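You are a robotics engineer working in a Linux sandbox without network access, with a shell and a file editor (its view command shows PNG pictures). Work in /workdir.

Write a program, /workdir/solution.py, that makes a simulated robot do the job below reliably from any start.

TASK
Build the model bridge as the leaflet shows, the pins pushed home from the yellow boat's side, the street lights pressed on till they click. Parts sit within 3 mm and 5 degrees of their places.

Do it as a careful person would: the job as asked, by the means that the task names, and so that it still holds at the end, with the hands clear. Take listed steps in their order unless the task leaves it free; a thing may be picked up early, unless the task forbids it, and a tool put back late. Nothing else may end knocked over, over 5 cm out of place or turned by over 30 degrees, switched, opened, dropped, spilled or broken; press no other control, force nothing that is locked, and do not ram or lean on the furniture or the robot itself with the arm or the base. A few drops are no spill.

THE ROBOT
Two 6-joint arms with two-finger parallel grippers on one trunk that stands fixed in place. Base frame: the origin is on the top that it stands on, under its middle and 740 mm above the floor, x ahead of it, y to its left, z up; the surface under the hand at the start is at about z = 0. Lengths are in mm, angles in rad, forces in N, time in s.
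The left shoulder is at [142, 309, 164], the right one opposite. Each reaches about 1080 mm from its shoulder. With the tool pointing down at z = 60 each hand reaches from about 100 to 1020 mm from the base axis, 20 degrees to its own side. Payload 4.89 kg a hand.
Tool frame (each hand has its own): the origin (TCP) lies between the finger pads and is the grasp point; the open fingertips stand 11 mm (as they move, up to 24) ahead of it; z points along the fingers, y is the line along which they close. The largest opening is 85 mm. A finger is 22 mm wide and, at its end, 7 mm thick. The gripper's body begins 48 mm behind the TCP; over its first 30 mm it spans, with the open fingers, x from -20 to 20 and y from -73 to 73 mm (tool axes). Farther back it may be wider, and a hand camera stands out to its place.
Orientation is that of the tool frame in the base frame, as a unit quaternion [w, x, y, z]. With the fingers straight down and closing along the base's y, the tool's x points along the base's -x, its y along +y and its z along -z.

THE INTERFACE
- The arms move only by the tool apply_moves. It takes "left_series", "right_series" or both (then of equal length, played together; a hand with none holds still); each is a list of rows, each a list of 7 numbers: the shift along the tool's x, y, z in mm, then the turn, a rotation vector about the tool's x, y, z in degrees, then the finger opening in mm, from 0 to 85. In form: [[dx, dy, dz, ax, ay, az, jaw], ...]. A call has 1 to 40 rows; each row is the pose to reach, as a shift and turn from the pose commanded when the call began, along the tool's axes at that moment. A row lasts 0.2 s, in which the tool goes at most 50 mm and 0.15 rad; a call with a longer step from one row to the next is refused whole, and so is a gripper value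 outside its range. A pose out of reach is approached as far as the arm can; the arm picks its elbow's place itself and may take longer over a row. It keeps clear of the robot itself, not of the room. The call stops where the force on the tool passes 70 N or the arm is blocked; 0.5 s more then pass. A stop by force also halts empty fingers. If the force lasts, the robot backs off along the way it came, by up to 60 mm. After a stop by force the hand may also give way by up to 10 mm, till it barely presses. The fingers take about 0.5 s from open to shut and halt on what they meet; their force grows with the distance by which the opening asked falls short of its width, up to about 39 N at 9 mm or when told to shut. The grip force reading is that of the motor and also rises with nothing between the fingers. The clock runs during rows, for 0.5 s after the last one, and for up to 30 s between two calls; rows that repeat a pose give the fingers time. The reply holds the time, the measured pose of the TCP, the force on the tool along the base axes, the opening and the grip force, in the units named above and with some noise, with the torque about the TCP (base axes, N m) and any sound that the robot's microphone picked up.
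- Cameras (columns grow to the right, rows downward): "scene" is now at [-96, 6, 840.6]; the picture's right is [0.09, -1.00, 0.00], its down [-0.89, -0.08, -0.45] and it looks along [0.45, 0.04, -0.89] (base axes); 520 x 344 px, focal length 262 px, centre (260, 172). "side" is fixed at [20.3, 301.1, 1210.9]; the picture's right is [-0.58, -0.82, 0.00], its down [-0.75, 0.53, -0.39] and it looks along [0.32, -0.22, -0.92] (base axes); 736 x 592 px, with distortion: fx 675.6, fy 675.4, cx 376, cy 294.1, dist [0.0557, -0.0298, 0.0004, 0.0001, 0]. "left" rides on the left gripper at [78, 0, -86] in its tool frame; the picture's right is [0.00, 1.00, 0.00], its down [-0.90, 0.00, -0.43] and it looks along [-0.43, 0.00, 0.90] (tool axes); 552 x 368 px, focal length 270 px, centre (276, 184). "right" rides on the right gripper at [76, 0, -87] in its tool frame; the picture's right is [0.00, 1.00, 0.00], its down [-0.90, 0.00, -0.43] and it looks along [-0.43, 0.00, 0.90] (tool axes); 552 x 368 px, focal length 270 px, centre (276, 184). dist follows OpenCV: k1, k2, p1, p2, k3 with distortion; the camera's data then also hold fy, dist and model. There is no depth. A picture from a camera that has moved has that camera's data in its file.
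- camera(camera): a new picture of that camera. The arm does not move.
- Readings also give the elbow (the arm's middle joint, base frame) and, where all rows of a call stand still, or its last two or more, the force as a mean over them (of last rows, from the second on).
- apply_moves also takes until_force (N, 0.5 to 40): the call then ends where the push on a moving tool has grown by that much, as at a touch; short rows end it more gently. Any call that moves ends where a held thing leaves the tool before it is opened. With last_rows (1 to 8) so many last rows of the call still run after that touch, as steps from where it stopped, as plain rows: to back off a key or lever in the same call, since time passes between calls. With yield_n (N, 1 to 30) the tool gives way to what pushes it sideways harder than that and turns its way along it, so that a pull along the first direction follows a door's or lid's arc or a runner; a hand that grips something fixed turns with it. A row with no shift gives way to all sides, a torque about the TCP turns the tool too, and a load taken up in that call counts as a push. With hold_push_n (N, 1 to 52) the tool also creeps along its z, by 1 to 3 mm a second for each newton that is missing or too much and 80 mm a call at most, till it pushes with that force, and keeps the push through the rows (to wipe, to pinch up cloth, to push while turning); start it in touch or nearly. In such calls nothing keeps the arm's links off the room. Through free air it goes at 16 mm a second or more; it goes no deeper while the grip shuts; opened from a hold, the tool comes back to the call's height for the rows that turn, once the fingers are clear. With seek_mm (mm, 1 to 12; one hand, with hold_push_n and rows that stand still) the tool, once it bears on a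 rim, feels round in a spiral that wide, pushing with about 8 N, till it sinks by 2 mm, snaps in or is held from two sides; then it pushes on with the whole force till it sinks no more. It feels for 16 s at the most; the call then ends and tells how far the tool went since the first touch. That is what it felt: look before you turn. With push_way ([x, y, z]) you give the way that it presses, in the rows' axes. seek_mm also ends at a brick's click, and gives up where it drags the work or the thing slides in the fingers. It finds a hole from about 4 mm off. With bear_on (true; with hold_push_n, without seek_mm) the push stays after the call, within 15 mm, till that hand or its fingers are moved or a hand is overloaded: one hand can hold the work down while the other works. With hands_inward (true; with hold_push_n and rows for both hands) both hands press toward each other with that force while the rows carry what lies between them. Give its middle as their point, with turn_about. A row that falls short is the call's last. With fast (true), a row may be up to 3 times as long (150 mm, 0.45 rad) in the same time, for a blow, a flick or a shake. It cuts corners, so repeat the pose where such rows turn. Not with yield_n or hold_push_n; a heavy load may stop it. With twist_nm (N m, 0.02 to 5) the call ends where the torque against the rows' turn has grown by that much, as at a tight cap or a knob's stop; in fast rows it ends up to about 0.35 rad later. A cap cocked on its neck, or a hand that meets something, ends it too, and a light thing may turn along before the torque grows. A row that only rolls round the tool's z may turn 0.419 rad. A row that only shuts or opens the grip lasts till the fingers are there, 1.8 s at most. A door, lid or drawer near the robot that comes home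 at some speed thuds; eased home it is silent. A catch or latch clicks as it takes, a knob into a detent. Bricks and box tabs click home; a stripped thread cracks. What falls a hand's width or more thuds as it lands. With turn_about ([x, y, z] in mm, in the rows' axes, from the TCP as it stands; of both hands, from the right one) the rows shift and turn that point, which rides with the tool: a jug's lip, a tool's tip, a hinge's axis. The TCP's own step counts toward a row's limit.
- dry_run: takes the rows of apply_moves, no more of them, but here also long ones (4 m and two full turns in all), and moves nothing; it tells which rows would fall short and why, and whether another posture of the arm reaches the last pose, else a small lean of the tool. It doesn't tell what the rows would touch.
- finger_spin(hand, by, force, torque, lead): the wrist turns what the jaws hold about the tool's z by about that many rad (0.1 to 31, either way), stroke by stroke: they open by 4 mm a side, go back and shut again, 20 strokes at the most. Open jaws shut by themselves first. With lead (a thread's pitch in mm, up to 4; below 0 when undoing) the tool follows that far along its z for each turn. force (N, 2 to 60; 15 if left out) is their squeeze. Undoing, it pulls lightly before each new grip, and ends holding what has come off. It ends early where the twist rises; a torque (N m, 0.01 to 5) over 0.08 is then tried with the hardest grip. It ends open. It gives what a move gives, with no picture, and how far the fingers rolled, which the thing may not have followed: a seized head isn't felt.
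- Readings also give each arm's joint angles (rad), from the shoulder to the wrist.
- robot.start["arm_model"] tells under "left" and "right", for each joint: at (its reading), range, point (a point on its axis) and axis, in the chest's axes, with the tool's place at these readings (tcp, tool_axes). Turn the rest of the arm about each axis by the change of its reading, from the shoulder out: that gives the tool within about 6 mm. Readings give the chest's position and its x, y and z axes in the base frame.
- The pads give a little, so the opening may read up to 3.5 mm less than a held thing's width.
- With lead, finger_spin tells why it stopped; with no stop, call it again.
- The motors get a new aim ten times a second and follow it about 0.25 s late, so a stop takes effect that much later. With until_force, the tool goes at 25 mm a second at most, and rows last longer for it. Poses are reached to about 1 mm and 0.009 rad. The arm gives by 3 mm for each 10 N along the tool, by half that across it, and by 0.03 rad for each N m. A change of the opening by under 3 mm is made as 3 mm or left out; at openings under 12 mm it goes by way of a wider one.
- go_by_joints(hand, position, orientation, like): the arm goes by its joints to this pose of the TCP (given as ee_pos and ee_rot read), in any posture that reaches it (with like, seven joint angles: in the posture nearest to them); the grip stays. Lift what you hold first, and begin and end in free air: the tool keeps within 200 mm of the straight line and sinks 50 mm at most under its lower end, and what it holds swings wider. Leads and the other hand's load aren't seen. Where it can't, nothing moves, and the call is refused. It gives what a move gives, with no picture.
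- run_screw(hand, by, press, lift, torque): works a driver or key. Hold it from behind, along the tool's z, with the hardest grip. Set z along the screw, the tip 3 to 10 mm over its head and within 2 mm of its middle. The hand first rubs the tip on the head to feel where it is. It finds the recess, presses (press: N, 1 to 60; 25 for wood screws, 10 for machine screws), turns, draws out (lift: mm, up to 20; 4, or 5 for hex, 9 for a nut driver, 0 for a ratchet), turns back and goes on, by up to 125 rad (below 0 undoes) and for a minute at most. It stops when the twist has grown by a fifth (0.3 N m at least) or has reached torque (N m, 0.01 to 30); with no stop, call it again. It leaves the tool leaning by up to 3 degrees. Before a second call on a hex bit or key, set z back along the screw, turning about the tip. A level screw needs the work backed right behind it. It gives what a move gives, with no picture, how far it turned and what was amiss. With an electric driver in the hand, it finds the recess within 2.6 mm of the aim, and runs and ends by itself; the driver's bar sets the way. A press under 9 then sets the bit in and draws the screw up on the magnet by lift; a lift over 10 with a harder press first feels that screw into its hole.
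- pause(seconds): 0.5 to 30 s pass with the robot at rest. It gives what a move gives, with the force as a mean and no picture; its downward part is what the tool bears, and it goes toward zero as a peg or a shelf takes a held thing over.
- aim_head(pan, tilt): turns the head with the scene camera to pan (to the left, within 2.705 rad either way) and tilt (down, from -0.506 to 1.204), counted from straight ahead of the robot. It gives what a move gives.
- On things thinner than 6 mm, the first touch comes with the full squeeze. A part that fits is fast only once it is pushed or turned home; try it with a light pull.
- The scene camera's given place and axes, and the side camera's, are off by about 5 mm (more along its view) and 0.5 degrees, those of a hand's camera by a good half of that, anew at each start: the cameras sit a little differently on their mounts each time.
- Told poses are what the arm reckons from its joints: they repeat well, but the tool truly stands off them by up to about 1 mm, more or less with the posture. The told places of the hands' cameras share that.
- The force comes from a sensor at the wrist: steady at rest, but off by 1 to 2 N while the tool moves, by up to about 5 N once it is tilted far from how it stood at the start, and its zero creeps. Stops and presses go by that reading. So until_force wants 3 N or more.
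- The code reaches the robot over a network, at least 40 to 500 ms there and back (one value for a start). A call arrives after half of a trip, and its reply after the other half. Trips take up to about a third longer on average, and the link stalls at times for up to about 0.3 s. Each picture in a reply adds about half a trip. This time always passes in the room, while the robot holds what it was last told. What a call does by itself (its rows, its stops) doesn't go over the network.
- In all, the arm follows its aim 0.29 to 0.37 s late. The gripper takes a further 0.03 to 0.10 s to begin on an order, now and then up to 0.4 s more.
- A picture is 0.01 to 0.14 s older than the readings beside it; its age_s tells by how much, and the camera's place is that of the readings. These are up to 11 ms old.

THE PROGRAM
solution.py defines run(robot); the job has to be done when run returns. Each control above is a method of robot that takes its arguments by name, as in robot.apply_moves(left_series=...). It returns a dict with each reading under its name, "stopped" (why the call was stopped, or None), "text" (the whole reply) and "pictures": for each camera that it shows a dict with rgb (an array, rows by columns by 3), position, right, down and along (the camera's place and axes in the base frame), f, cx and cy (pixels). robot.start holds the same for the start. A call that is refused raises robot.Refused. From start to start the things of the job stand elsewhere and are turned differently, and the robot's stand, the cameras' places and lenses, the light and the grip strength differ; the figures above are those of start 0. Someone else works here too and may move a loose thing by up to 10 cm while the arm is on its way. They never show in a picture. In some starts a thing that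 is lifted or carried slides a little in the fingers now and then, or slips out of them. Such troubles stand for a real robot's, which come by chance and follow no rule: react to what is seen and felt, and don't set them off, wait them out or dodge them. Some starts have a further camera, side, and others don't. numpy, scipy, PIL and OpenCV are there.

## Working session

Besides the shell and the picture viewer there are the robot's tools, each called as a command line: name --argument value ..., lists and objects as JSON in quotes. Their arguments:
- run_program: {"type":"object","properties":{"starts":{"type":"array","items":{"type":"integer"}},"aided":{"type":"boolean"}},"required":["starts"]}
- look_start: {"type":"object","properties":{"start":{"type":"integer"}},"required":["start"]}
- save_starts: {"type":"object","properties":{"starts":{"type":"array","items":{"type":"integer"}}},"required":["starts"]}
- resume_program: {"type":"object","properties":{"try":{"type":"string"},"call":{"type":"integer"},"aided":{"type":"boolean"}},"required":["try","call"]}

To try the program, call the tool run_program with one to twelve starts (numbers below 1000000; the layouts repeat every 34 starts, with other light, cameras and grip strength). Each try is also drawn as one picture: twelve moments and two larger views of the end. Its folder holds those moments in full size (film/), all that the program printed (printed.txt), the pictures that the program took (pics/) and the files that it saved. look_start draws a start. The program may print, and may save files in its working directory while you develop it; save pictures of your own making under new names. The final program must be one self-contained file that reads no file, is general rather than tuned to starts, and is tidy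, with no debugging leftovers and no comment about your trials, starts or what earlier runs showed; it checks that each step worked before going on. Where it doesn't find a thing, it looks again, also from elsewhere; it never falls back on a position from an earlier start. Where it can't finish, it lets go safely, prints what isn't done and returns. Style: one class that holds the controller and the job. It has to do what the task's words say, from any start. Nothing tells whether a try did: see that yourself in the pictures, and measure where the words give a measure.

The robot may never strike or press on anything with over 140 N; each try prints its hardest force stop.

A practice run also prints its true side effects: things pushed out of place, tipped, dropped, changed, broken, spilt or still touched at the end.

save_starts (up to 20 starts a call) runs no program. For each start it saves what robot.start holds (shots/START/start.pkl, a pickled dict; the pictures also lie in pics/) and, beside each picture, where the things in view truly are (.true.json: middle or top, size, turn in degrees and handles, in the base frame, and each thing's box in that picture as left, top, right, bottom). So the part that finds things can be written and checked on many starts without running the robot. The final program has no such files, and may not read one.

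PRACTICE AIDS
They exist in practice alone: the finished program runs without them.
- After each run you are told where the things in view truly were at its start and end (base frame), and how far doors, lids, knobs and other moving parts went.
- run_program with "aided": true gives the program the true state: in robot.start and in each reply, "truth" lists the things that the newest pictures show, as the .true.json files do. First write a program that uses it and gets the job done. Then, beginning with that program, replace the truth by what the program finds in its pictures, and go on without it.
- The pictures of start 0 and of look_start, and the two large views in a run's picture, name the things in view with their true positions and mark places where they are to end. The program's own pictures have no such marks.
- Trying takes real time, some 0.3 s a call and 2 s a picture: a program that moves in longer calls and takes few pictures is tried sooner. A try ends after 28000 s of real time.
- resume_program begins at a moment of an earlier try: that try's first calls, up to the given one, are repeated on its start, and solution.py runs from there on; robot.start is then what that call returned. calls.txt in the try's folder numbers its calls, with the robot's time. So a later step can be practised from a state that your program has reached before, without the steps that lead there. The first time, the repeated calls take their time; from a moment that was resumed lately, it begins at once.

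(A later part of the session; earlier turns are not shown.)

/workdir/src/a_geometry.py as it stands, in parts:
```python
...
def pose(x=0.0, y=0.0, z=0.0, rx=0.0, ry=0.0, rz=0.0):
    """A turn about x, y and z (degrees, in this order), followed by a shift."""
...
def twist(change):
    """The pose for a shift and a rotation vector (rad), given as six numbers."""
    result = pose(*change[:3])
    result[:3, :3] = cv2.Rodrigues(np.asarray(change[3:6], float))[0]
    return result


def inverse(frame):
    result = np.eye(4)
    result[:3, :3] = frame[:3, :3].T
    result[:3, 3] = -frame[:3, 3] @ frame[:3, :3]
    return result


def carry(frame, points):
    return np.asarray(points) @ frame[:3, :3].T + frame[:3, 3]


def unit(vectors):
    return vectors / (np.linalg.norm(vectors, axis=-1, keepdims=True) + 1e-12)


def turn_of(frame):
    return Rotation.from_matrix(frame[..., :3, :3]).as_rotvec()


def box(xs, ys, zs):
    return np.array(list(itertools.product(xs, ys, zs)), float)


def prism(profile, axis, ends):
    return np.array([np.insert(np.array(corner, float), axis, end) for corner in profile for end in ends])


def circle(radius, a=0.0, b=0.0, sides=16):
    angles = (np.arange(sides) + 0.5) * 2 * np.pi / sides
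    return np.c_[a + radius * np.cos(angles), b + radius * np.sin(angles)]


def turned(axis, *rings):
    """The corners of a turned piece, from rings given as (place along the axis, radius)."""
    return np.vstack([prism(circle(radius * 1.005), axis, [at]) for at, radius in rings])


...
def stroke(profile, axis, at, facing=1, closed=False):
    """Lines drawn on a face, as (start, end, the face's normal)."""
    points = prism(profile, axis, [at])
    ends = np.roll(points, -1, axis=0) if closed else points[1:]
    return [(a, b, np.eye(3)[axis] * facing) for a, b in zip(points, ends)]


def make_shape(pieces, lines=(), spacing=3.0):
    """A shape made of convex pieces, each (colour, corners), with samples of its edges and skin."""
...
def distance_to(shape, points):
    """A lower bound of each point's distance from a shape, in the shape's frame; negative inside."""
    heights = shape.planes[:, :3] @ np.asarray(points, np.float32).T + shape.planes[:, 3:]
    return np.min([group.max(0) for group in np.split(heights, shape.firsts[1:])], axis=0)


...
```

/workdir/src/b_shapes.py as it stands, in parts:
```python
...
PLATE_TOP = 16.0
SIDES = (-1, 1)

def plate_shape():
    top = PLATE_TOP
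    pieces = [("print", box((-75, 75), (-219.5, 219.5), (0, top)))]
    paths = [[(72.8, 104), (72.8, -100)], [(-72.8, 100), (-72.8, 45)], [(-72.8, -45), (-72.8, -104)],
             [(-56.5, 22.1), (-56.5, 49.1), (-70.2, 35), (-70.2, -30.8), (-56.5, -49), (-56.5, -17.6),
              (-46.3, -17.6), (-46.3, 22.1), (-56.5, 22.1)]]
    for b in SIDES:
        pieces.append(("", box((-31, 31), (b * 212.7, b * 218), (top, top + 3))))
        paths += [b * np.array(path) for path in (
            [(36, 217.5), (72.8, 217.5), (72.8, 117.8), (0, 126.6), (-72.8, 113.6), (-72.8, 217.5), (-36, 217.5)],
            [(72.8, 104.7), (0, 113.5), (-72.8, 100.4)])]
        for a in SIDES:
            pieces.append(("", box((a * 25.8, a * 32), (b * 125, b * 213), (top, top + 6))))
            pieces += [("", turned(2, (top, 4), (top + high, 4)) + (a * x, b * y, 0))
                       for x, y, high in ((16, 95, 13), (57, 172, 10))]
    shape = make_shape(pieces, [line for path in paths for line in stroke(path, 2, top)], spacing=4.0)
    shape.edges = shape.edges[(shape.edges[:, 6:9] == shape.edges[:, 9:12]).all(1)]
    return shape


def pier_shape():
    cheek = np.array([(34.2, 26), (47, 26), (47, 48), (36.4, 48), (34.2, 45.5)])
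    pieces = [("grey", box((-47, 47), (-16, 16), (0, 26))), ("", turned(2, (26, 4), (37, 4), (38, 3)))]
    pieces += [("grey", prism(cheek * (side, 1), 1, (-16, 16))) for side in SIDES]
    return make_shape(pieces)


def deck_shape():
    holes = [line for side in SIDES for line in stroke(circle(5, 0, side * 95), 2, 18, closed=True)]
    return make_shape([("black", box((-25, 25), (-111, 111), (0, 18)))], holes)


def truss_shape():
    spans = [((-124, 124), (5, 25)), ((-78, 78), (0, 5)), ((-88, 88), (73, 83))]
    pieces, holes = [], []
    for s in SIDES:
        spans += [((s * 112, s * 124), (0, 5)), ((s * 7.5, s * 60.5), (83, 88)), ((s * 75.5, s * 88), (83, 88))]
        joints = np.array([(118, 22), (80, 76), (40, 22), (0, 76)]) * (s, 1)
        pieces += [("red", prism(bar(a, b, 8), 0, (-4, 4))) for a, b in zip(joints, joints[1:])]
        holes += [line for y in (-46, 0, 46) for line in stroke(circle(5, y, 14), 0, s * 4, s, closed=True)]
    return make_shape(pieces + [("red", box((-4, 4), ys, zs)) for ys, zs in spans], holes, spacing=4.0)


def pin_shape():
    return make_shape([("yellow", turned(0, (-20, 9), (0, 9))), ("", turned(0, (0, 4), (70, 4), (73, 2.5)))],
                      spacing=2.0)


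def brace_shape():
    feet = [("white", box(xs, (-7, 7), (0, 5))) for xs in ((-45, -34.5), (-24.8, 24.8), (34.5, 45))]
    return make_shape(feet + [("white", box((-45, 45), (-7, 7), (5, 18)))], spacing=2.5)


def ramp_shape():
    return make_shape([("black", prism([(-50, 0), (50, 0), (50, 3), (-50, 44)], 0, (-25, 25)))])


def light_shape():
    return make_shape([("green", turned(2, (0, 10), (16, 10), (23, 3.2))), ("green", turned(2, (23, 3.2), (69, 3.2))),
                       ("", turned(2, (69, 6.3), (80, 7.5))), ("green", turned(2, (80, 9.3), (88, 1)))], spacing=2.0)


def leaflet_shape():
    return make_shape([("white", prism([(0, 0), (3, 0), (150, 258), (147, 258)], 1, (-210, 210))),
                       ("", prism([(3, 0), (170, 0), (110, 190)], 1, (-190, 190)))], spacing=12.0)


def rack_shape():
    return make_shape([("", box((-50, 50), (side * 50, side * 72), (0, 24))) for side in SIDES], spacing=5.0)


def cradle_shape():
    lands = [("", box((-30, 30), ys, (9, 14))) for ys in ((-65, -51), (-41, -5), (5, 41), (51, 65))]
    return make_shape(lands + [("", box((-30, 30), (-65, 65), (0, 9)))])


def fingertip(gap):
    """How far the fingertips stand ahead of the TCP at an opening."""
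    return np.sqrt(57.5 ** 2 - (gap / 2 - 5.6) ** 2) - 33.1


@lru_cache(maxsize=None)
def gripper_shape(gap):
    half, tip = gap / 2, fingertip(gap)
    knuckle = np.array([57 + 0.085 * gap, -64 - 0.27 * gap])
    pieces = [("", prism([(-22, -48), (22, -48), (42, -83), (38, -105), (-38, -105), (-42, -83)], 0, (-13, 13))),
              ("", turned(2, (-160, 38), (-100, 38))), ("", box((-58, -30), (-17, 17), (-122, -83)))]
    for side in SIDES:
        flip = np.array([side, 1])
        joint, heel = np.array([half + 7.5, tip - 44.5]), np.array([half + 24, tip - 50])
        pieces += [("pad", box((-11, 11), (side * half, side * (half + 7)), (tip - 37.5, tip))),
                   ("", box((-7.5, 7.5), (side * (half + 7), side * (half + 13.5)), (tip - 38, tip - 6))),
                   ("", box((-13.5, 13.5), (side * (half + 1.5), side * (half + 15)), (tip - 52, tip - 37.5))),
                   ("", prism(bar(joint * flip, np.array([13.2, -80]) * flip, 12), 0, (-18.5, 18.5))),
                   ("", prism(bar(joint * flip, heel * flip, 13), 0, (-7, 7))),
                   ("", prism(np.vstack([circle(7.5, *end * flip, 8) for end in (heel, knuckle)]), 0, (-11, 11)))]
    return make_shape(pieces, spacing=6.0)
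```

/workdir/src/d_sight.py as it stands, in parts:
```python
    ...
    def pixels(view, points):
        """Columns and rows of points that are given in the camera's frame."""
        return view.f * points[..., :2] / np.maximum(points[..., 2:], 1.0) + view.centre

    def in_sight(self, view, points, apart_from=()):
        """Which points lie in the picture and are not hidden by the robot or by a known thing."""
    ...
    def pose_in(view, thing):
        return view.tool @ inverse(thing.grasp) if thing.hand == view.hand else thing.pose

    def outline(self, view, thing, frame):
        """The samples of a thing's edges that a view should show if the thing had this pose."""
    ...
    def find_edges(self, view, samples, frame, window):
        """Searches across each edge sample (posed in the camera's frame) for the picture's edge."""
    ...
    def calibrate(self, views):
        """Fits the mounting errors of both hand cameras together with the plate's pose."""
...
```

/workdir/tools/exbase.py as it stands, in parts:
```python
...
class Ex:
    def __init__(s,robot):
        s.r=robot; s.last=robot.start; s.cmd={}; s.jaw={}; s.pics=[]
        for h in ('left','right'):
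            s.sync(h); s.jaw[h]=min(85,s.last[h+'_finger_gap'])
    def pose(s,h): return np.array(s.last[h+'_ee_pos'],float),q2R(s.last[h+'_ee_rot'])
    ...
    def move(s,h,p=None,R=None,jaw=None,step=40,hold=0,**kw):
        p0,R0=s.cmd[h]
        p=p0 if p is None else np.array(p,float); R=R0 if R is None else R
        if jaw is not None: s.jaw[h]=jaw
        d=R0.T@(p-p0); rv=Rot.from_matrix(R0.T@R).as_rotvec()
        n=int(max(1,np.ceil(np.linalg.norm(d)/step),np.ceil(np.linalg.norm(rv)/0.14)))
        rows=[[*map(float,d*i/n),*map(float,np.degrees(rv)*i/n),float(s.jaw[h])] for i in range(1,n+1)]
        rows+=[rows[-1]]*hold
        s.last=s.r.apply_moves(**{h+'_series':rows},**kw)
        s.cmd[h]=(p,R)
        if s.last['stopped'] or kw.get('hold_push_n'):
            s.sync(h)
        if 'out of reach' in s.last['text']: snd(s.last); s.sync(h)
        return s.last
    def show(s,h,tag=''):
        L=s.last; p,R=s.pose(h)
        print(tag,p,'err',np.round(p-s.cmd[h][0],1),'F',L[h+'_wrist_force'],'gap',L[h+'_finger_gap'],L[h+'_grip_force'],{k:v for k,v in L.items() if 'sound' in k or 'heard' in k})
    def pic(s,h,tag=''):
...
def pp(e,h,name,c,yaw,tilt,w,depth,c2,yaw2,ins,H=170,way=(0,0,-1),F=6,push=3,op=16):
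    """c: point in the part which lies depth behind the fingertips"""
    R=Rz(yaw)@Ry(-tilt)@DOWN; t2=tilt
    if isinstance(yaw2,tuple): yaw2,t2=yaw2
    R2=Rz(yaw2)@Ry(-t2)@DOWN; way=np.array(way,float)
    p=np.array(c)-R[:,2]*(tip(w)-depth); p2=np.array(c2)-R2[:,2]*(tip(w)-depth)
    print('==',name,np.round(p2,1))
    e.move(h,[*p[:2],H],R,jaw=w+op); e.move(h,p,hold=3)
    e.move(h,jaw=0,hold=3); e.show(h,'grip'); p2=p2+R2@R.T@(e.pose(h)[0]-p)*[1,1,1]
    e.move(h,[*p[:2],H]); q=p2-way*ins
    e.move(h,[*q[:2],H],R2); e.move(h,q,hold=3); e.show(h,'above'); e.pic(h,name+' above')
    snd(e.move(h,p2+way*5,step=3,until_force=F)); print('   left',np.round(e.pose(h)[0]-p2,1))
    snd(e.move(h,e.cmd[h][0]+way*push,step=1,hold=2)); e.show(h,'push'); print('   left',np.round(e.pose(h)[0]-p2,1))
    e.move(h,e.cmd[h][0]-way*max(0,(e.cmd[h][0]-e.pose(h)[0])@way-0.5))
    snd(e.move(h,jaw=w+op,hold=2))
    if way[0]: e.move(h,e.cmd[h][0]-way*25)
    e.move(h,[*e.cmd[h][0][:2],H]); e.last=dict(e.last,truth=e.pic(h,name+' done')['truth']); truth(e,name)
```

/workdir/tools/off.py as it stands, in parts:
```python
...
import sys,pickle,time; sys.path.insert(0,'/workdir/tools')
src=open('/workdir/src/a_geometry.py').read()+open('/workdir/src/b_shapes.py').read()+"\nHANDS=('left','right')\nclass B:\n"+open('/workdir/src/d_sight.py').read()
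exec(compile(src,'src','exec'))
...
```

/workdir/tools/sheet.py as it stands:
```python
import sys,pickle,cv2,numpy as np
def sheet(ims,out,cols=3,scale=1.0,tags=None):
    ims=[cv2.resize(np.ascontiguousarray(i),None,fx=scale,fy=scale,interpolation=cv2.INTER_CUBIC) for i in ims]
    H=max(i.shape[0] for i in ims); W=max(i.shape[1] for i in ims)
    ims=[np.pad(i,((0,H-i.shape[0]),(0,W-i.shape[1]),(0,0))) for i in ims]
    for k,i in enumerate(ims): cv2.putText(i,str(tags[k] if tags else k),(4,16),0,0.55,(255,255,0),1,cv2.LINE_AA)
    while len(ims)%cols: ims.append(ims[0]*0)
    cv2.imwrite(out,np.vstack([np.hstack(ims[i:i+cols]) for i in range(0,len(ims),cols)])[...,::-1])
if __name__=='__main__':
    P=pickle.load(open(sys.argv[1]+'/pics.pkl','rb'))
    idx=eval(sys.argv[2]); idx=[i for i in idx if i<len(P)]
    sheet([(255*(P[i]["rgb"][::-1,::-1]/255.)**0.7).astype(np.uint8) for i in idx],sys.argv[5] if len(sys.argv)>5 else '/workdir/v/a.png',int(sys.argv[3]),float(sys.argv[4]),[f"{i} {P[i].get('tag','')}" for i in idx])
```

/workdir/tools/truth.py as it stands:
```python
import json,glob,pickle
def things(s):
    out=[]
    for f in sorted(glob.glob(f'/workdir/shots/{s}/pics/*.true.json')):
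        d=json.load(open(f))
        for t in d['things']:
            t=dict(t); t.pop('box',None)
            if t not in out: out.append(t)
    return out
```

```bash
cd /workdir; python - <<'E'
s=open('src/a_geometry.py').read()
s=s.replace('''def box(xs, ys, zs):''','''def angle_of(frame):
    return np.linalg.norm(turn_of(frame), axis=-1)


def nudged(frame, pivot, change):
    """A pose after a small shift and turn along the outer axes, about one of its own points."""
    centre = carry(frame, pivot)
    return pose(*centre) @ twist(change) @ pose(*-centre) @ frame


def line(start, end, step=35.0):
    """The poses of a straight move, without the first."""
    shift, turn = end[:3, 3] - start[:3, 3], turn_of(inverse(start) @ end)
    count = int(max(np.linalg.norm(shift) / step, np.linalg.norm(turn) / 0.12)) + 1
    return np.array([pose(*shift * share) @ start @ twist([0, 0, 0, *turn * share])
                     for share in np.arange(1, count + 1) / count])


def thinned(points, cell):
    return points[np.sort(np.unique(np.floor(points[:, :3] / cell), axis=0, return_index=True)[1])]


def lattice(xs, ys, step, z=0.0):
    return np.stack(np.broadcast_arrays(np.arange(*xs, step)[:, None], np.arange(*ys, step), float(z)), axis=-1)


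def box(xs, ys, zs):''')
open('src/a_geometry.py','w').write(s)
s=open('src/b_shapes.py').read()
a=s.index('def plate_shape'); e=s.index('def pier_shape')
s=s[:a]+'''def plate_shape():
    top = PLATE_TOP
    bank = np.array([(72.8, 104.7), (0, 113.5), (-72.8, 100.4)])
    meadow = np.array([(36, 217.5), (72.8, 217.5), (72.8, 117.8), (0, 126.6), (-72.8, 113.6), (-72.8, 217.5),
                       (-36, 217.5)])
    hull = [(-56.5, 22.1), (-56.5, 49.1), (-70.2, 35), (-70.2, -30.8), (-56.5, -49), (-56.5, -17.6)]
    cabin = [(-56.5, -17.6), (-46.3, -17.6), (-46.3, 22.1), (-56.5, 22.1)]
    paths = [bank, -bank, meadow, -meadow, hull, cabin, [bank[0], -bank[2]], [bank[2], (-72.8, 45)],
             [-bank[0], (-72.8, -45)]]
    pieces = [("ground", box((-75, 75), (-219.5, 219.5), (0, top - 0.5))),
              ("blue", prism([*bank, *-bank], 2, (top - 0.5, top))),
              ("yellow", prism(hull, 2, (top - 0.5, top))), ("white", prism(cabin, 2, (top - 0.5, top)))]
    for b in SIDES:
        pieces += [("grass", prism(b * meadow, 2, (top - 0.5, top))),
                   ("grey", box((-31, 31), (b * 212.7, b * 218), (top, top + 3)))]
        for a in SIDES:
            pieces.append(("grey", box((a * 25.8, a * 32), (b * 125, b * 213), (top, top + 6))))
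            pieces += [("", turned(2, (top, 4), (top + high, 4)) + (a * x, b * y, 0))
                       for x, y, high in ((16, 95, 13), (57, 172, 10))]
    shape = make_shape(pieces, [mark for path in paths for mark in stroke(path, 2, top)], spacing=4.0)
    shape.edges = shape.edges[(shape.edges[:, 6:9] == shape.edges[:, 9:12]).all(1)]
    return shape


'''+s[e:]
s=s.replace('''    return make_shape(pieces)

''','''    return make_shape(pieces, [mark for side in SIDES for mark in stroke(circle(4.7, side * 16), 2, 26, closed=True)])

''',1).replace("[line for side in SIDES for line in","[mark for side in SIDES for mark in").replace("[line for y in (-46, 0, 46) for line in","[mark for y in (-46, 0, 46) for mark in")
a=s.index('def leaflet_shape'); e=s.index('def fingertip')
s=s[:a]+'''def leaflet_shape():
    return make_shape([("white", prism([(0, 2), (3, 0), (151, 257), (148, 259)], 1, (-209, 209))),
                       ("grey", box((3, 196), (-209, 209), (0, 2))),
                       ("grey", prism([(60, 2), (196, 2), (120, 200)], 1, (-130, 130)))], spacing=12.0)


def rack_shape():
    blocks = [("", box(xs, (side * 49, side * 71), (0, 28))) for side in SIDES
              for xs in ((-45, -29), (-19, 19), (29, 45))]
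    return make_shape(blocks + [("", box((side * 12, side * 36), (-71, 71), (0, 7.5))) for side in SIDES], spacing=5.0)


def cradle_shape():
    lands = [("lit", box((-28, 28), ys, (14, 15))) for ys in ((-65, -51), (-41, -5), (5, 41), (51, 65))]
    return make_shape(lands + [("shade", box((-28, 28), (-65, 65), (0, 14)))])


'''+s[e:]
s+='''
@lru_cache(maxsize=None)
def hand_points(gap):
    """Points all over the gripper and its camera, in the tool's frame."""
    camera = make_shape([("", box((66, 104), (-17, 17), (-120, -80))), ("", box((35, 70), (-12, 12), (-135, -105)))],
                        spacing=6.0)
    shapes = gripper_shape(gap), camera
    tips = np.vstack([corners for colour, corners in shapes[0].pieces if colour == "pad"])
    rest = np.vstack([part[:, :3] for shape in shapes for part in (shape.corners, shape.edges, shape.skin)])
    return np.vstack([tips, thinned(rest[rest[:, 2] > -30], 5), thinned(rest[rest[:, 2] <= -30], 11)])


def make_kind(name, shape, colour, rests, **more):
    """A kind of thing. Its rests, each (turn about x, turn about y, height), are the ways it can lie."""
    tagged = np.isin(shape.colours, (colour, "lit"))
    probes = np.c_[shape.skin, np.where(shape.colours == colour, 1, -1)][tagged]
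    probes = np.random.default_rng(0).permutation(probes)[:700 if colour == "shade" else 200]
    focus = (probes[:, :3].min(0) + probes[:, :3].max(0)) / 2
    frames = []
    for rx, ry, height in rests:
        turn = pose(rx=rx, ry=ry)
        frames.append(pose(*-carry(turn, focus)[:2], height - carry(turn, shape.corners)[:, 2].min()) @ turn)
    return Record(**{"name": name, "shape": shape, "colour": colour, "probes": probes, "focus": focus,
                     "rests": frames, "twins": [pose(), pose(rz=180)], "lookalikes": [0], "way": -Z, **more})


def make_grasps(width, sites, tilts, reaches):
    """Tool poses in a part's frame. The fingers come down on a site, close along its y and reach so far
    below it. Earlier sites and reaches are liked better."""
    grasps = []
    for (rank, site), tilt, (order, reach), flip in itertools.product(sites, tilts, enumerate(reaches), (0, 180)):
        depth = (reach - 11 * abs(np.sin(np.radians(tilt)))) / np.cos(np.radians(tilt))
        frame = site @ pose(ry=180 - tilt) @ pose(z=depth - fingertip(width), rz=flip)
        grasps.append(Record(frame=frame, width=width, cost=rank + 0.7 * order))
    return grasps


def make_kit():
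    """The kinds of parts in the leaflet's order, with their places on the plate. A part goes in along its
    way, and meets the others over the last mm of it, its lead."""
    tilts = (0, -15, 15, -30, 30, -45, 45, -55, 55)
    upright = [(0, 0, 0)]
    return [
        make_kind("pier", pier_shape(), "grey", upright, lead=13, places=[pose(0, y, 16) for y in (-95, 95)],
                  grasps=make_grasps(32, [(abs(x) / 15, pose(x, 0, 15)) for x in (0, -14, 14, -28, 28)], tilts, (10, 3))),
        make_kind("deck", deck_shape(), "black", upright, lead=12, places=[pose(0, 0, 42)],
                  grasps=make_grasps(50, [(abs(y) / 15, pose(0, y, 10, rz=90)) for y in (0, -20, 20)], tilts, (7, 3))),
        make_kind("truss", truss_shape(), "red", [(0, 0, 8)], lead=24, places=[pose(x, 0, 37) for x in (29.6, -29.6)],
                  grasps=make_grasps(8, [(abs(y) / 20, pose(0, y, 78, rz=90)) for y in (0, -25, 25)], tilts, (12,))),
        make_kind("pin", pin_shape(), "yellow", [(0, 4.1, 0), (0, 0, 4.1)], lead=73, way=X, twins=[pose()],
                  lookalikes=range(0, 360, 5), places=[pose(-33.6, y, 51) for y in (-46, 0, 46)],
                  grasps=make_grasps(18, [(0, pose(-13)), (1, pose(-16))], (20, 30, 40), (7.2,))),
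        make_kind("brace", brace_shape(), "white", upright, lead=10, places=[pose(0, y, 115) for y in (-68, 0, 68)],
                  grasps=make_grasps(14, [(abs(x) / 12, pose(x, 0, 10)) for x in (0, -8, 8)], tilts, (7, 3))),
        make_kind("ramp", ramp_shape(), "black", upright, lead=46, twins=[pose()],
                  places=[pose(rz=turn) @ pose(0, 162, 16) for turn in (0, 180)],
                  grasps=make_grasps(50, [(abs(y + 12) / 12, pose(0, y, 19, rz=90)) for y in (-12, -2)], tilts, (9,))),
        make_kind("street light", light_shape(), "green", upright, lead=10,
                  twins=[pose(rz=turn) for turn in range(0, 360, 30)],
                  places=[pose(x, y, 16) for x in (-57, 57) for y in (-172, 172)],
                  grasps=make_grasps(20, [(0, pose(rz=turn) @ pose(3, 0, 11)) for turn in range(0, 360, 30)],
                                     (35, 45, 55), (8.3,)))]

'''
open('src/b_shapes.py','w').write(s)
E
cat > src/c_arm.py <<'E'

# ---------------------------------------------------------------------------------------- the arms

HANDS = ("left", "right")
MIRROR = {"left": -1, "right": 1}
JOINT_LIMITS = np.radians([(-165, -90, 10, -62, 20, -170), (165, 105, 161, 268, 160, 170)])
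TRUNK_BALLS = 18
FOREARM_BALLS = 27
HEAD_POST = np.array([(0, 0, z, 55) for z in (0, 35, 70)] + [(x, 0, 95, 42) for x in (0, -45, -90, -135)]
                     + [(-140, 0, z, 35) for z in range(140, 840, 50)], float)


def shoulder(hand):
    return np.array([60, -420 * MIRROR[hand], 164.0])


def posture(hand, tools):
    """The joint angles for tool poses; a row is NaN where the arm cannot take the pose."""
    sign, forward, across = MIRROR[hand], tools[:, :3, 2], tools[:, :3, 0]
    wrist = tools[:, :3, 3] - 242 * forward - shoulder(hand)
    with np.errstate(invalid="ignore"):
        heading = np.arctan2(wrist[:, 1], wrist[:, 0]) - sign * np.arcsin(134 / np.hypot(wrist[:, 0], wrist[:, 1]))
        outward = np.c_[np.cos(heading), np.sin(heading), np.zeros(len(tools))]
        link = unit(np.cross(forward, np.cross(Z, outward)))
        out, up = np.sum((wrist - 100 * link) * outward, axis=1), wrist[:, 2] - 100 * link[:, 2]
        elbow = np.arccos((out ** 2 + up ** 2 - 425 ** 2 - 392 ** 2) / (2 * 425 * 392))
    lift = np.arctan2(out, up) - np.arctan2(392 * np.sin(elbow), 425 + 392 * np.cos(elbow))
    pitch = np.arctan2(-link[:, 2], np.sum(link * outward, axis=1))
    sway = np.arccos(np.clip(sign * np.sum(forward * np.cross(Z, outward), axis=1), -1, 1))
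    roll = sign * np.arctan2(np.sum(np.cross(across, link) * forward, axis=1), -np.sum(link * across, axis=1))
    angles = np.c_[sign * heading, lift, elbow, lift + elbow - pitch, sway, roll]
    angles[~((angles > JOINT_LIMITS[0]) & (angles < JOINT_LIMITS[1])).all(1)] = np.nan
    return angles


def arm_at(hand, angles):
    """The tool poses for rows of joint angles, and balls (x, y, z, radius) that cover the arm."""
    sign = MIRROR[hand]
    heading, lift, bend, turn, sway, roll = angles.T[:, :, None]
    outward = np.cos(heading) * X + np.sin(sign * heading) * Y
    inward = sign * np.cross(Z, outward)
    base = np.tile(shoulder(hand), (len(angles), 1))
    elbow = base + 425 * (np.sin(lift) * outward + np.cos(lift) * Z)
    cuff = elbow + 392 * (np.sin(lift + bend) * outward + np.cos(lift + bend) * Z)
    link = np.cos(lift + bend - turn) * outward - np.sin(lift + bend - turn) * Z
    wrist = cuff + 134 * inward + 100 * link
    forward = np.cos(sway) * inward + np.sin(sway) * sign * np.cross(inward, link)
    across = -np.cos(roll) * link - np.sin(sign * roll) * np.cross(forward, link)
    tools = np.tile(np.eye(4), (len(angles), 1, 1))
    tools[:, :3] = np.stack([across, np.cross(forward, across), forward, wrist + 242 * forward], axis=2)
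    limbs = [(base - 164 * Z, base + 20 * Z, 6, 60), (base + 50 * inward, base + 150 * inward, 3, 60),
             (base + 138 * inward, elbow + 138 * inward, 9, 52), (elbow + 7 * inward, cuff + 7 * inward, 9, 40),
             (cuff - 13 * inward, cuff + 127 * inward, 5, 40), (wrist - 120 * link, wrist, 4, 40),
             (wrist - 20 * forward, wrist + 90 * forward, 4, 40)]
    return tools, np.concatenate([np.insert(np.linspace(a, b, count, axis=1), 3, radius, axis=2)
                                  for a, b, count, radius in limbs], axis=1)


def gap_between(first, second):
    """The least distance between two sets of balls, for each row of them."""
    a, b = first[..., :3], second[..., :3].swapaxes(-1, -2)
    squares = np.sum(a ** 2, axis=-1, keepdims=True) - 2 * a @ b + np.sum(b ** 2, axis=-2, keepdims=True)
    return (np.sqrt(np.abs(squares)) - first[..., 3:] - second[..., None, :, 3]).min(axis=(-1, -2))


def swing(hand, start, end):
    """The poses of a move by the joints that keeps to an even slope, or None."""
    first, last = posture(hand, np.array([start, end]))
    if np.isnan(first + last).any():
        return None
    tools = arm_at(hand, np.linspace(first, last, 400))[0]
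    tools[:, 2, 3] = np.linspace(start[2, 3], end[2, 3], 400)
    steps = np.linalg.inv(tools[:-1]) @ tools[1:]
    rows = np.cumsum(np.maximum(np.linalg.norm(steps[:, :3, 3], axis=1) / 35, angle_of(steps) / 0.11))
    count = int(rows[-1]) + 1
    return tools[1:][np.searchsorted(rows, rows[-1] * (np.arange(1, count + 1) / count))]


def overhead(hand, x, y, z, turn):
    """A pose with the fingers down, given for the left hand and mirrored for the right."""
    return pose(x, -MIRROR[hand] * y, z, ry=180, rz=-MIRROR[hand] * turn)


PARKED = (60, 860, 360, 100)
SURVEY = [(300, 640, 300, -70), (520, 450, 320, 0), (360, 400, 300, -130), (480, 150, 320, 0), (330, 170, 240, -90),
          (250, 0, 240, 0), (330, -100, 240, 90), (170, 150, 300, 40)]


class BridgeBuilder:
    """Holds the controller and the job. A step that does not work out raises RuntimeError."""

    def __init__(self, robot):
        self.robot = robot
        self.reading = robot.start
        self.aim = {hand: self.tool(hand) for hand in HANDS}
        self.jaw = {hand: 85.0 for hand in HANDS}
        self.idle = {hand: self.balls(hand) for hand in HANDS}
        self.mounts = {hand: [] for hand in HANDS}
        self.mount_error = {hand: np.eye(4) for hand in HANDS}
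        self.wood = {}
        self.wall = np.inf
        self.chance = np.random.default_rng(0)
        self.kit = make_kit()
        self.plate, self.leaflet, self.cradle, self.rack = scenery = [self.new_thing(kind) for kind in (
            make_kind("plate", plate_shape(), "blue", [(0, 0, 0)], lookalikes=(0, 180)),
            make_kind("leaflet", leaflet_shape(), "white", [(0, 0, 0)]),
            make_kind("cradle", cradle_shape(), "shade", [(0, 0, 0)]),
            make_kind("rack", rack_shape(), "", [(0, 0, 0)]))]
        self.parts = [self.new_thing(kind) for kind in self.kit for _ in kind.places]
        self.things = scenery + self.parts

    @staticmethod
    def new_thing(kind):
        return Record(kind=kind, shape=kind.shape, pose=None, hand=None, grasp=None, place=None, failed=[])

    def known(self, apart_from=()):
        return [thing for thing in self.things
                if thing.pose is not None and not any(thing is other for other in apart_from)]

    def held(self, hand):
        return next((part for part in self.parts if part.hand == hand), None)

    # -------------------------------------------------------------------------- readings and moves

    def tool(self, hand):
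        result = pose(*self.reading[hand + "_ee_pos"])
        result[:3, :3] = Rotation.from_quat(np.roll(self.reading[hand + "_ee_rot"], -1)).as_matrix()
        return result

    def gap(self, hand):
        return float(np.clip(self.reading[hand + "_finger_gap"], 0, 85))

    def force(self, hand):
        return np.array(self.reading[hand + "_wrist_force"])

    def balls(self, hand):
        return arm_at(hand, np.delete(self.reading[hand + "_joint angles"], 2)[None])[1][0]

    def send(self, hand, poses, **options):
        """Plays poses as rows and tells whether they ran to the end."""
        for first in range(0, len(poses), 24):
            steps = inverse(self.aim[hand]) @ np.array(poses[first:first + 24])
            rows = np.c_[steps[:, :3, 3], np.degrees(turn_of(steps)), np.full(len(steps), self.jaw[hand])]
            start, before = self.aim[hand], self.tool(hand)
            self.reading = self.robot.apply_moves(**{hand + "_series": rows.tolist()}, **options)
            went = self.tool(hand)[:3, 3] - before[:3, 3]
            self.aim[hand] = start @ twist([*steps[-1, :3, 3], *turn_of(steps[-1])])
            if "hold_push_n" in options:
                self.aim[hand] = pose(*went) @ start
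            elif self.reading["stopped"] and "until_force" in options:
                way = unit(self.aim[hand][:3, 3] - start[:3, 3])
                self.aim[hand] = pose(*way * (went @ way)) @ start
                return False
            elif self.reading["stopped"] or "out of reach" in self.reading["text"]:
                self.aim[hand] = self.tool(hand)
                raise RuntimeError(f"the {hand} arm did not get where it was sent")
        return True

    def slide(self, hand, goal, step=35.0, rest=0, **options):
        """Moves straight to a pose, allowing for how far the tool now stands off its aim."""
        poses = line(self.aim[hand], goal @ inverse(self.tool(hand)) @ self.aim[hand], step)
        return self.send(hand, [*poses] + [poses[-1]] * rest, **options)

    def shift(self, hand, by, step=35.0, rest=0, **options):
        return self.slide(hand, pose(*by) @ self.tool(hand), step, rest, **options)

    def settle(self, hand, goal):
        for _ in range(3):
            self.slide(hand, goal, step=10.0, rest=1)
            error = inverse(goal) @ self.tool(hand)
            if np.linalg.norm(error[:3, 3]) < 0.4 and angle_of(error) < 0.005:
                break

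    def set_jaw(self, hand, opening):
        self.jaw[hand] = float(min(opening, 85))
        self.send(hand, [self.aim[hand]] * 3)

    def room(self, hand, tools, gap, load=None, apart_from=()):
        """How much room, up to 30 mm, the arm, the hand and its load have at each of these tool poses."""
        angles = posture(hand, tools)
        if np.isnan(angles).any():
            return np.full(len(tools), -np.inf)
        balls = arm_at(hand, angles)[1].astype(np.float32)
        points = hand_points(round(gap))
        if load is not None:
            corners = thinned(np.vstack([load.shape.corners, load.shape.edges[:, :3]]), 6)
            points, apart_from = np.vstack([points, carry(inverse(load.grasp), corners)]), [*apart_from, load]
        points = np.insert(points @ tools[:, :3, :3].swapaxes(1, 2) + tools[:, None, :3, 3], 3, 0, axis=2)
        probes = np.concatenate([points.astype(np.float32), balls[:, TRUNK_BALLS:]], axis=1)
        few = probes[:, :points.shape[1]:4]
        others = np.vstack([HEAD_POST, self.idle[HANDS[hand == "left"]]]).astype(np.float32)
        result = np.min([gap_between(few, balls[:, :FOREARM_BALLS]), gap_between(few, others),
                         gap_between(balls[:, FOREARM_BALLS:], balls[:, :TRUNK_BALLS]),
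                         gap_between(balls, others), self.wall - (probes[..., 0] + probes[..., 3]).max(1)], axis=0) - 25
        result = np.minimum(np.minimum(result, 30), 5 * (probes[..., 2] - probes[..., 3]).min(1) - 5)
        for thing in self.known(apart_from):
            local = carry(inverse(thing.pose).astype(np.float32), probes[..., :3])
            outside = np.abs(local - thing.shape.middle) - np.ptp(thing.shape.corners, axis=0) / 2
            near = (outside < probes[..., 3:] + 30).all(2)
            if near.any():
                np.minimum.at(result, np.nonzero(near)[0], distance_to(thing.shape, local[near]) - probes[near][:, 3])
        return result

    def route(self, hand, goal):
        """The lowest clear way to a pose: up, across and down."""
        load = self.held(hand)
        gap = self.gap(hand) if load else self.jaw[hand]
        start = self.aim[hand]

        def room(tools):
            return -np.inf if tools is None else self.room(hand, np.array(tools), gap, load).min()

        def rise(end, height, least):
            outward = unit((end[:3, 3] - shoulder(hand)) * (1, 1, 0))
            for away in (0 * Z, -60 * end[:3, 2], 80 * outward + 30 * Z, -150 * end[:3, 2]):
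                backed = pose(*away) @ end
                tools = [end, *line(end, backed), *line(backed, pose(z=max(0, height - backed[2, 3])) @ backed)]
                if room(tools) > least:
                    return tools

        least = [min(room([end]) - 2, 8) for end in (start, goal)]
        for height in np.arange(max(min(start[2, 3], goal[2, 3]), 60), 460, 25):
            up, down = rise(start, height, least[0]), rise(goal, height, least[1])
            if up is None or down is None:
                continue
            across = swing(hand, up[-1], down[-1])
            if room(across) > 18:
                return [*up, *across, *down[::-1]]
            angles = posture(hand, np.array([up[-1], down[-1]])).mean(0)
            between = arm_at(hand, np.array([[angles[0], 0, np.pi / 2, np.pi / 2, np.pi / 2, angles[5]]]))[0][0]
            between[2, 3] = height
            legs = swing(hand, up[-1], between), swing(hand, between, down[-1])
            if height > 250 and min(map(room, legs)) > min(18, room([up[-1], down[-1]]) - 2):
                return [*up, *legs[0], *legs[1], *down[::-1]]
        raise RuntimeError(f"there is no clear way for the {hand} arm")

    def travel(self, hand, goal, above=0.0):
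        """Goes to a pose through free air, or only as far as the way stays above a height."""
        self.aim[hand][:3, 3] = self.tool(hand)[:3, 3]
        poses = self.route(hand, goal)
        while len(poses) > 1 and poses[-1][2, 3] < above and poses[-1][2, 3] < max(tool[2, 3] for tool in poses) - 1:
            poses.pop()
        self.send(hand, poses + poses[-1:] * 2)

    def park(self, hand):
        goal = overhead(hand, *PARKED)
        if np.linalg.norm((goal - self.tool(hand))[:3, 3]) > 15:
            self.travel(hand, goal)
            self.idle[hand] = self.balls(hand)

    def use(self, hand):
        self.park(HANDS[hand == "left"])

E
cat > src/e_find.py <<'E'
    # ------------------------------------------------------------------------------ finding things

    def learn_wood(self, views):
        """Takes the table's colour, as one camera shows it, for the measure of all other colours."""
        points = lattice((50, 650), (-450, 450), 15).reshape(-1, 3)
        samples = np.vstack([self.read(view, view.image, points[self.in_sight(view, points)]) for view in views])
        hues = np.diff(np.log(samples + 8), axis=1)
        usual = np.argsort(np.linalg.norm(hues - np.median(hues, axis=0), axis=1))[:len(hues) // 2]
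        self.wood[views[0].hand] = np.median(samples[usual], axis=0)

    def read(self, view, layer, points):
        """The values of a picture-sized layer where the points appear; zero outside it."""
        spots = np.rint(self.pixels(view, carry(inverse(self.eye(view)), points))).astype(int)
        inside = ((spots >= 0) & (spots < layer.shape[1::-1])).all(-1)
        values = layer[spots[..., 1] * inside, spots[..., 0] * inside]
        values[~inside] = 0
        return values

    def colours(self, view):
        """For each colour of the kit, where a picture may show it."""
        if view.colours is None:
            image = cv2.GaussianBlur(view.image, (0, 0), 0.8)
            tone = np.log((image + 8) / (self.wood[view.hand] + 8))
            red, blue, light = tone[..., 0] - tone[..., 1], tone[..., 2] - tone[..., 1], tone.mean(2)
            dull = (abs(red + 0.45 * blue) < 0.15) & (blue < 0.5) & (blue > -0.2)
            plain = dull & (blue - red > 0.14 + 0.3 * np.clip(light, 0, 0.4))
            green = (red < -0.2) & (blue < 0.2) & ~dull
            view.colours = {
                "wood": dull & (blue - red < 0.1), "black": plain & (light < -0.15), "grey": plain & (light < 0.35),
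                "white": plain & (light > -0.4), "red": red > 0.3, "yellow": (blue < -0.25) & (abs(red - 0.1) < 0.2),
                "blue": (blue > 0.45) & (red < -0.4), "green": green,
                "shade": dull & (image[..., 1] < 0.9 * cv2.medianBlur(image[..., 1].astype(np.uint8), 21))}
        return view.colours

    def evidence(self, view, thing):
        """+1 where a picture shows a thing's colour unexplained, -1 where the thing is not, else 0."""
        plain = ("black", "grey", "white")
        colour = thing.kind.colour
        alike = plain if colour in plain else (colour, "grass") if colour == "green" else (colour,)
        hidden, explained = np.zeros((2, *view.image.shape[:2]), np.uint8)
        back = inverse(self.eye(view))
        pieces = [(colour, carry(view.tool, corners)) for _, corners in gripper_shape(round(view.gap)).pieces]
        pieces += [(colour, ball[:3] + ball[3] * BALL) for ball in view.balls]
        pieces += [(tag, carry(self.pose_in(view, other), corners)) for other in self.known([thing])
                   for tag, corners in other.shape.pieces
                   if tag in alike or colour == "shade" or other.shape.corners[:, 2].ptp() > 17 and other is not self.plate]
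        for tag, corners in pieces:
            corners = carry(back, corners)
            if corners[:, 2].min() > 0 or corners[:, 2].mean() > 60:
                contour = cv2.convexHull(np.clip(self.pixels(view, corners), -2e4, 2e4).round().astype(np.int32))
                cv2.fillConvexPoly(explained if tag in alike or colour == "shade" else hidden, contour, 1)
        shown = self.colours(view)[colour]
        return (np.where(shown, 1, hidden - 1.0) * (cv2.dilate(explained, np.ones((5, 5))) == 0)).astype(np.int8)

    def match(self, kind, rest, spots, layers):
        """The pose near some spots in which a resting thing covers most of the evidence in layers."""
        points, normals = carry(rest, kind.probes[:, :3]), kind.probes[:, 3:6] @ rest[:3, :3].T
        size = np.linalg.norm(points[:, :2], axis=1).max()
        planes = np.c_[normals, -np.sum(normals * points, axis=1)].T.astype(np.float32)
        points = np.c_[points, np.ones(len(points))].T.astype(np.float32)
        guesses = np.c_[self.chance.choice(spots[:, :2], 700), self.chance.uniform(0, 2 * np.pi, 700)]
        for spread in (0.3, 0.2, 0.12, 0.07, 0.04, 0.02, 0.01):
            frames = np.tile(np.eye(4), (len(guesses), 1, 1))
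            frames[:, :3, :3], frames[:, :2, 3] = Rotation.from_rotvec(guesses[:, 2:] * Z).as_matrix(), guesses[:, :2]
            scores = np.zeros(len(guesses))
            for view, layer in layers:
                seen_from = (inverse(self.eye(view)) @ frames).astype(np.float32)
                x, y, z = (seen_from[:, :3] @ points).swapaxes(0, 1)
                scale = view.f / np.maximum(z, 60)
                columns = np.clip(x * scale + np.float32(view.centre[0] + 1.5), 0, layer.shape[1] + 1).astype(int)
                rows = np.clip(y * scale + np.float32(view.centre[1] + 1.5), 0, layer.shape[0] + 1).astype(int)
                areas = np.maximum(np.linalg.inv(seen_from)[:, :, 3] @ planes, 0) * scale ** 3
                scores += (np.pad(layer, 1)[rows, columns] * areas) @ kind.probes[:, 6]
            order = np.argsort(-scores)[:30]
            guesses = np.vstack([guesses[order], self.chance.normal(np.repeat(guesses[order], 8, axis=0),
                                                                    spread * np.array([size, size, 1.5]))])
        return frames[order[0]] @ rest

    def refine(self, thing, frame, views, spreads=(10, 10, 0, 0, 0, 0.2), passes=((6, 4, 3), (3, 2))):
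        """The nearby pose in which a thing's edges fit the pictures best."""
        for windows in passes:
            sights = [(view, self.outline(view, thing, frame)) for view in views]
            backs = np.array([inverse(self.eye(view)) for view in views])
            change = self.fit(sights, lambda by: backs @ nudged(frame, thing.kind.focus, by), spreads, windows)
            frame = nudged(frame, thing.kind.focus, change)
        return frame

    def colour_share(self, thing, frame, views):
        """The share of a thing's visible skin that shows its colour, and how much of it is visible."""
        probes = thing.kind.probes
        points, normals = carry(frame, probes[:, :3]), probes[:, 3:6] @ frame[:3, :3].T
        right = visible = 0.0
        for view in views:
            facing = np.maximum(np.sum(unit(self.eye(view)[:3, 3] - points) * normals, axis=1), 0)
            weights = facing * self.in_sight(view, points, [thing]) / (facing.sum() + 1e-9)
            right += weights @ (self.read(view, self.colours(view)[thing.kind.colour], points) == (probes[:, 6] > 0))
            visible += weights.sum()
        return right / (visible + 1e-9), visible

    def edge_share(self, thing, frame, views):
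        """The share of a thing's visible outline that lies on edges of the pictures."""
        hits = [np.zeros(4)]
        for view in views:
            samples = self.outline(view, thing, frame)
            if len(samples):
                edges = self.find_edges(view, samples, inverse(self.eye(view)) @ frame, 4)
                hits.append(edges.weight / (1 + (edges.offset / 1.3) ** 4))
        return np.concatenate(hits).mean()

    def search(self, thing, views):
        """Looks for a thing all over the table; gives how well the best pose fits, and that pose."""
        kind = thing.kind
        layers = [(view, self.evidence(view, thing)) for view in views]
        best = 0.0, None
        for rest in kind.rests:
            points = carry(rest, kind.probes[:, :3])
            grid = lattice(*self.table, 4, np.percentile(points[:, 2], 30))
            votes = np.array([self.read(view, layer, grid) for view, layer in layers])
            share = ((votes > 0).sum(0) / (np.abs(votes).sum(0) + 0.5)).astype(np.float32)
            share = cv2.blur(share, (12, 12)) * 4 if kind.colour == "shade" else share
            count, labels, stats, _ = cv2.connectedComponentsWithStats((share > 0.6).astype(np.uint8))
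            strength = np.bincount(labels.ravel(), (votes > 0).sum(0).ravel() ** 0.5)
            expected = 0.1 * ConvexHull(points[:, :2]).volume / 16
            for label in [label for label in 1 + np.argsort(-strength[1:]) if stats[label, 4] > expected][:8]:
                support = (votes[:, labels == label] != 0).mean(1)
                spots = grid[labels == label]
                support /= [np.linalg.norm(view.told[:3, 3] - spots.mean(0)) for view in views]
                chosen = [layers[index] for index in np.argsort(-support)[:5] if support[index] > 0.2 * support.max()]
                near = [view for view, _ in chosen]
                frame = self.match(kind, rest, spots, chosen)
                if self.colour_share(thing, frame, near)[0] < 0.5:
                    continue
                frame = max((nudged(frame, kind.focus, [0, 0, 0, 0, 0, np.radians(turn)]) for turn in kind.lookalikes),
                            key=lambda turned_frame: self.edge_share(thing, turned_frame, near[:3]))
                frame = self.refine(thing, frame, near)
                score = self.colour_share(thing, frame, near)[0] * self.edge_share(thing, frame, near)
                best = max(best, (score, frame), key=lambda found: found[0])
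                if score > 0.65:
                    break
        return best

E
sed -i 's/other.shape.corners\[:, 2\].ptp()/np.ptp(other.shape.corners[:, 2])/' src/e_find.py
cat > tools/off2.py <<'E'
# offline harness
import sys,pickle,time,glob; sys.path.insert(0,'/workdir/tools')
src=''.join(open(f).read() for f in sorted(glob.glob('/workdir/src/[a-y]_*.py')))
open('/tmp/src.py','w').write(src); exec(compile(src,'/tmp/src.py','exec'))
from sheet import sheet
from truth import things as true_things
np.set_printoptions(suppress=True,precision=2,linewidth=200)
def true_pose(b,t):
    kind=[k for k in b.kit if k.name.split()[-1]==t['name'].split()[-1]][0]
    return kind,pose(*t['centre'],rz=t['yaw']+(-90 if kind.name=='ramp' else 90),ry=t['tilt'] if kind.name=='pin' else 0)@pose(*-kind.shape.middle)
def fresh(s=0):
    b=BridgeBuilder(Record(start=pickle.load(open(f'/workdir/shots/{s%34}/start.pkl','rb'))))
    for h in HANDS: b.idle[h]=arm_at(h,posture(h,overhead(h,*PARKED)[None]))[1][0]
    return b
def load_old(run):
    P=pickle.load(open(run+'/pics.pkl','rb')); b=fresh(); V=[]
    for p in P:
        h=p['hand']
        if h not in HANDS: continue
        T=np.eye(4); T[:3,:3]=Rotation.from_matrix(np.stack([p['right'],p['down'],p['along']],1)).as_matrix(); T[:3,3]=p['position']
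        W=np.eye(4); W[:3,3],W[:3,:3]=p['tcp']; b.mounts[h].append(inverse(W)@T)
        V.append(Record(hand=h,rgb=p['rgb'],image=p['rgb'].astype(np.float32),told=T,tool=W,gap=p['gap'],f=p['f'],centre=np.array([p['cx'],p['cy']])-.5,colours=None,balls=np.vstack([HEAD_POST,b.idle[HANDS[h=='left']],arm_at(h,posture(h,W[None]))[1][0,:FOREARM_BALLS]])))
    return b,V
def draw(b,v,things=None,scale=2):
    im=cv2.resize((255*(v.image/255.)**0.7).astype(np.uint8),None,fx=scale,fy=scale,interpolation=cv2.INTER_CUBIC)
    for t in things or b.known():
        T=b.pose_in(v,t); s=b.outline(v,t,T)
        for u in b.pixels(v,carry(inverse(b.eye(v))@T,s[:,:3])): cv2.circle(im,tuple((((u+.5)*scale-.5)*16).astype(int)),12 if scale>1 else 5,(0,255,255),-1,cv2.LINE_AA,4)
    return im[::-1,::-1]
E
python - <<'E'
exec(open('tools/off2.py').read())
b=fresh(3)
for h in HANDS:
    q=posture(h,b.tool(h)[None]); print(q,b.reading[h+'_joint angles'],abs(arm_at(h,q)[0][0]-b.tool(h)).max(),np.degrees(posture(h,overhead(h,*PARKED)[None])))
    T=pose(300,50,100,20,160,70); print(abs(arm_at(h,posture(h,T[None]))[0][0]-T).max())
print(len(hand_points(30)))
for s in (0,14):
    b,V=load_old(f'runs/009_start{s}'); b.table=((-60,820),(-750,750))
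    for h in HANDS: b.learn_wood([v for v in V if v.hand==h])
    TT=[true_pose(b,t) for t in true_things(s)]
    for t in [b.plate,b.leaflet]+sorted(b.parts,key=lambda t:-t.shape.radius)+[b.cradle]:
        t0=time.time(); sc,t.pose=b.search(t,V)
        if t is b.plate: b.calibrate(V)
        if t.pose is None: print(t.kind.name,'none'); continue
        e=min([(np.linalg.norm(carry(p,t.shape.middle)-carry(t.pose,t.shape.middle))) for k,p in TT if k is t.kind] or [0])
        print(t.kind.name,round(sc,2),t.pose[:3,3],np.degrees(turn_of(t.pose))[2].round(),'err',round(e,1),'t',round(time.time()-t0,1))
E
```

```text
[[-1.01 -0.27  1.71  1.45  1.57 -1.01]] [-1.007, -0.264, 0.0, 1.709, 1.445, 1.571, -1.007] 8.458300726488233e-11 [[-107.73   -9.81   97.     87.19   90.     -7.73]]
9.048761739904876e-11
[[0.16 0.01 1.76 1.77 1.57 0.16]] [0.157, 0.007, 0.0, 1.761, 1.766, 1.571, 0.159] 9.879386198008433e-11 [[-107.73   -9.81   97.     87.19   90.     -7.73]]
7.678124802623643e-11
726Traceback (most recent call last):
  File "<stdin>", line 12, in <module>
  File "/tmp/src.py", line 830, in search
    layers = [(view, self.evidence(view, thing)) for view in views]
                     ~~~~~~~~~~~~~^^^^^^^^^^^^^
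  File "/tmp/src.py", line 760, in evidence
    pieces += [(colour, ball[:3] + ball[3] * BALL) for ball in view.balls]
                                             ^^^^
NameError: name 'BALL' is not defined
```

```bash
cd /workdir; python - <<'E'
s=open('src/c_arm.py').read()
s=s.replace('''

def shoulder(hand):''','''
BALL = turned(2, (-1, 0.2), (-0.6, 0.85), (0, 1.05), (0.6, 0.85), (1, 0.2))


def shoulder(hand):''',1).replace("float)\n\nBALL","float)\nBALL")
open('src/c_arm.py','w').write(s)
E
cat > tools/t_find.py <<'E'
exec(open('tools/off2.py').read())
for s in map(int,sys.argv[1:]):
    b,V=load_old(f'runs/009_start{s}'); b.table=((-60,820),(-750,750))
    for h in HANDS: b.learn_wood([v for v in V if v.hand==h])
    TT=[true_pose(b,t) for t in true_things(s)]
    for t in [b.plate,b.leaflet]+sorted(b.parts,key=lambda t:-t.shape.radius)+[b.cradle]:
        t0=time.time(); sc,t.pose=b.search(t,V)
        if t is b.plate: b.calibrate(V)
        if t.pose is None: print(t.kind.name,'none'); continue
        e=min([(np.linalg.norm(carry(p,t.shape.middle)-carry(t.pose,t.shape.middle))) for k,p in TT if k is t.kind] or [0])
        print(t.kind.name,round(sc,2),t.pose[:3,3],np.degrees(turn_of(t.pose))[2].round(),'err',round(e,1),'t',round(time.time()-t0,1))
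E
python tools/t_find.py 0 14
```

```text
plate 0.37 [316.03  14.91   0.  ] -180.0 err 0 t 1.1
leaflet 0.43 [484.44 617.83   0.  ] 89.0 err 0 t 0.3
truss 0.69 [494.54 337.73   8.  ] 178.0 err 0.5 t 0.2
truss 0.77 [446.66 339.72   8.  ] 178.0 err 0.4 t 0.2
deck 0.9 [453.1   52.82   0.  ] 176.0 err 0.2 t 0.2
ramp 0.88 [ 450.09 -165.86    0.  ] 165.0 err 0.2 t 0.2
ramp 0.7 [ 625.14 -274.36    0.  ] -100.0 err 0.4 t 0.2
pier 0.74 [171.73 295.2    0.  ] -83.0 err 0.3 t 0.5
pier 0.75 [356.89 525.47   0.  ] -26.0 err 0.5 t 0.5
pin 0.72 [ 396.48 -267.35    8.94] -72.0 err 0.7 t 3.1
pin 0.69 [ 178.73 -126.96    8.94] 144.0 err 0.5 t 2.6
pin 0.69 [ 309.99 -430.14    8.94] -48.0 err 1.3 t 2.4
brace 0.92 [ 495.33 -334.01    0.  ] -78.0 err 0.7 t 0.5
brace 0.66 [ 134.98 -219.99    0.  ] 150.0 err 0.0 t 0.5
brace 0.89 [ 619.27 -453.08    0.  ] -115.0 err 0.3 t 0.5
street light 0.85 [ 584.4  -352.42    0.  ] 159.0 err 174.3 t 0.4
street light 0.83 [357.8  344.93   0.  ] -145.0 err 0.8 t 0.4
street light 0.81 [293.66 318.42   0.  ] -148.0 err 0.7 t 0.4
street light 0.86 [ 447.45 -460.91    0.  ] -98.0 err 0.6 t 0.5
cradle 0.71 [ 320.35 -315.08    0.  ] -0.0 err 0 t 0.5
plate 0.43 [316.27  15.07   0.  ] -180.0 err 0 t 1.0
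leaflet 0.44 [478.15 618.85   0.  ] 89.0 err 0 t 0.3
truss 0.75 [478.71 401.69   8.  ] -168.0 err 0.8 t 0.2
truss 0.83 [431.89 392.05   8.  ] 12.0 err 0.9 t 0.2
deck 0.91 [167.47 -54.01   0.  ] 14.0 err 0.5 t 0.2
ramp 0.84 [ 466.8 -102.1    0. ] -163.0 err 0.2 t 0.2
ramp 0.87 [ 564.22 -389.39    0.  ] -44.0 err 0.6 t 0.2
pier 0.81 [487.89 140.63   0.  ] -92.0 err 0.4 t 0.4
pier 0.81 [183.87 536.46   0.  ] -1.0 err 1.0 t 0.3
pin 0.7 [ 289.44 -346.35   12.97] 6.0 err 1.9 t 2.5
pin 0.68 [ 155.36 -232.68    8.94] -171.0 err 0.3 t 2.3
pin 0.62 [ 416.07 -544.04    8.94] 164.0 err 0.7 t 2.3
brace 0.84 [ 467.53 -227.18    0.  ] -138.0 err 0.6 t 0.4
brace 0.78 [ 589.78 -296.12    0.  ] -165.0 err 0.8 t 0.4
brace 0.84 [ 229.52 -375.08    0.  ] 110.0 err 0.5 t 0.4
street light 0.88 [ 394.79 -366.2     0.  ] 110.0 err 1.1 t 0.2
street light 0.88 [ 387.15 -444.27    0.  ] 35.0 err 77.6 t 0.3
street light 0.8 [266.3  381.23   0.  ] -16.0 err 0.4 t 0.4
street light 0.86 [208.58 459.75   0.  ] 151.0 err 0.6 t 0.4
cradle 0.26 [819.32 556.38   0.  ] -0.0 err 0 t 1.2
```

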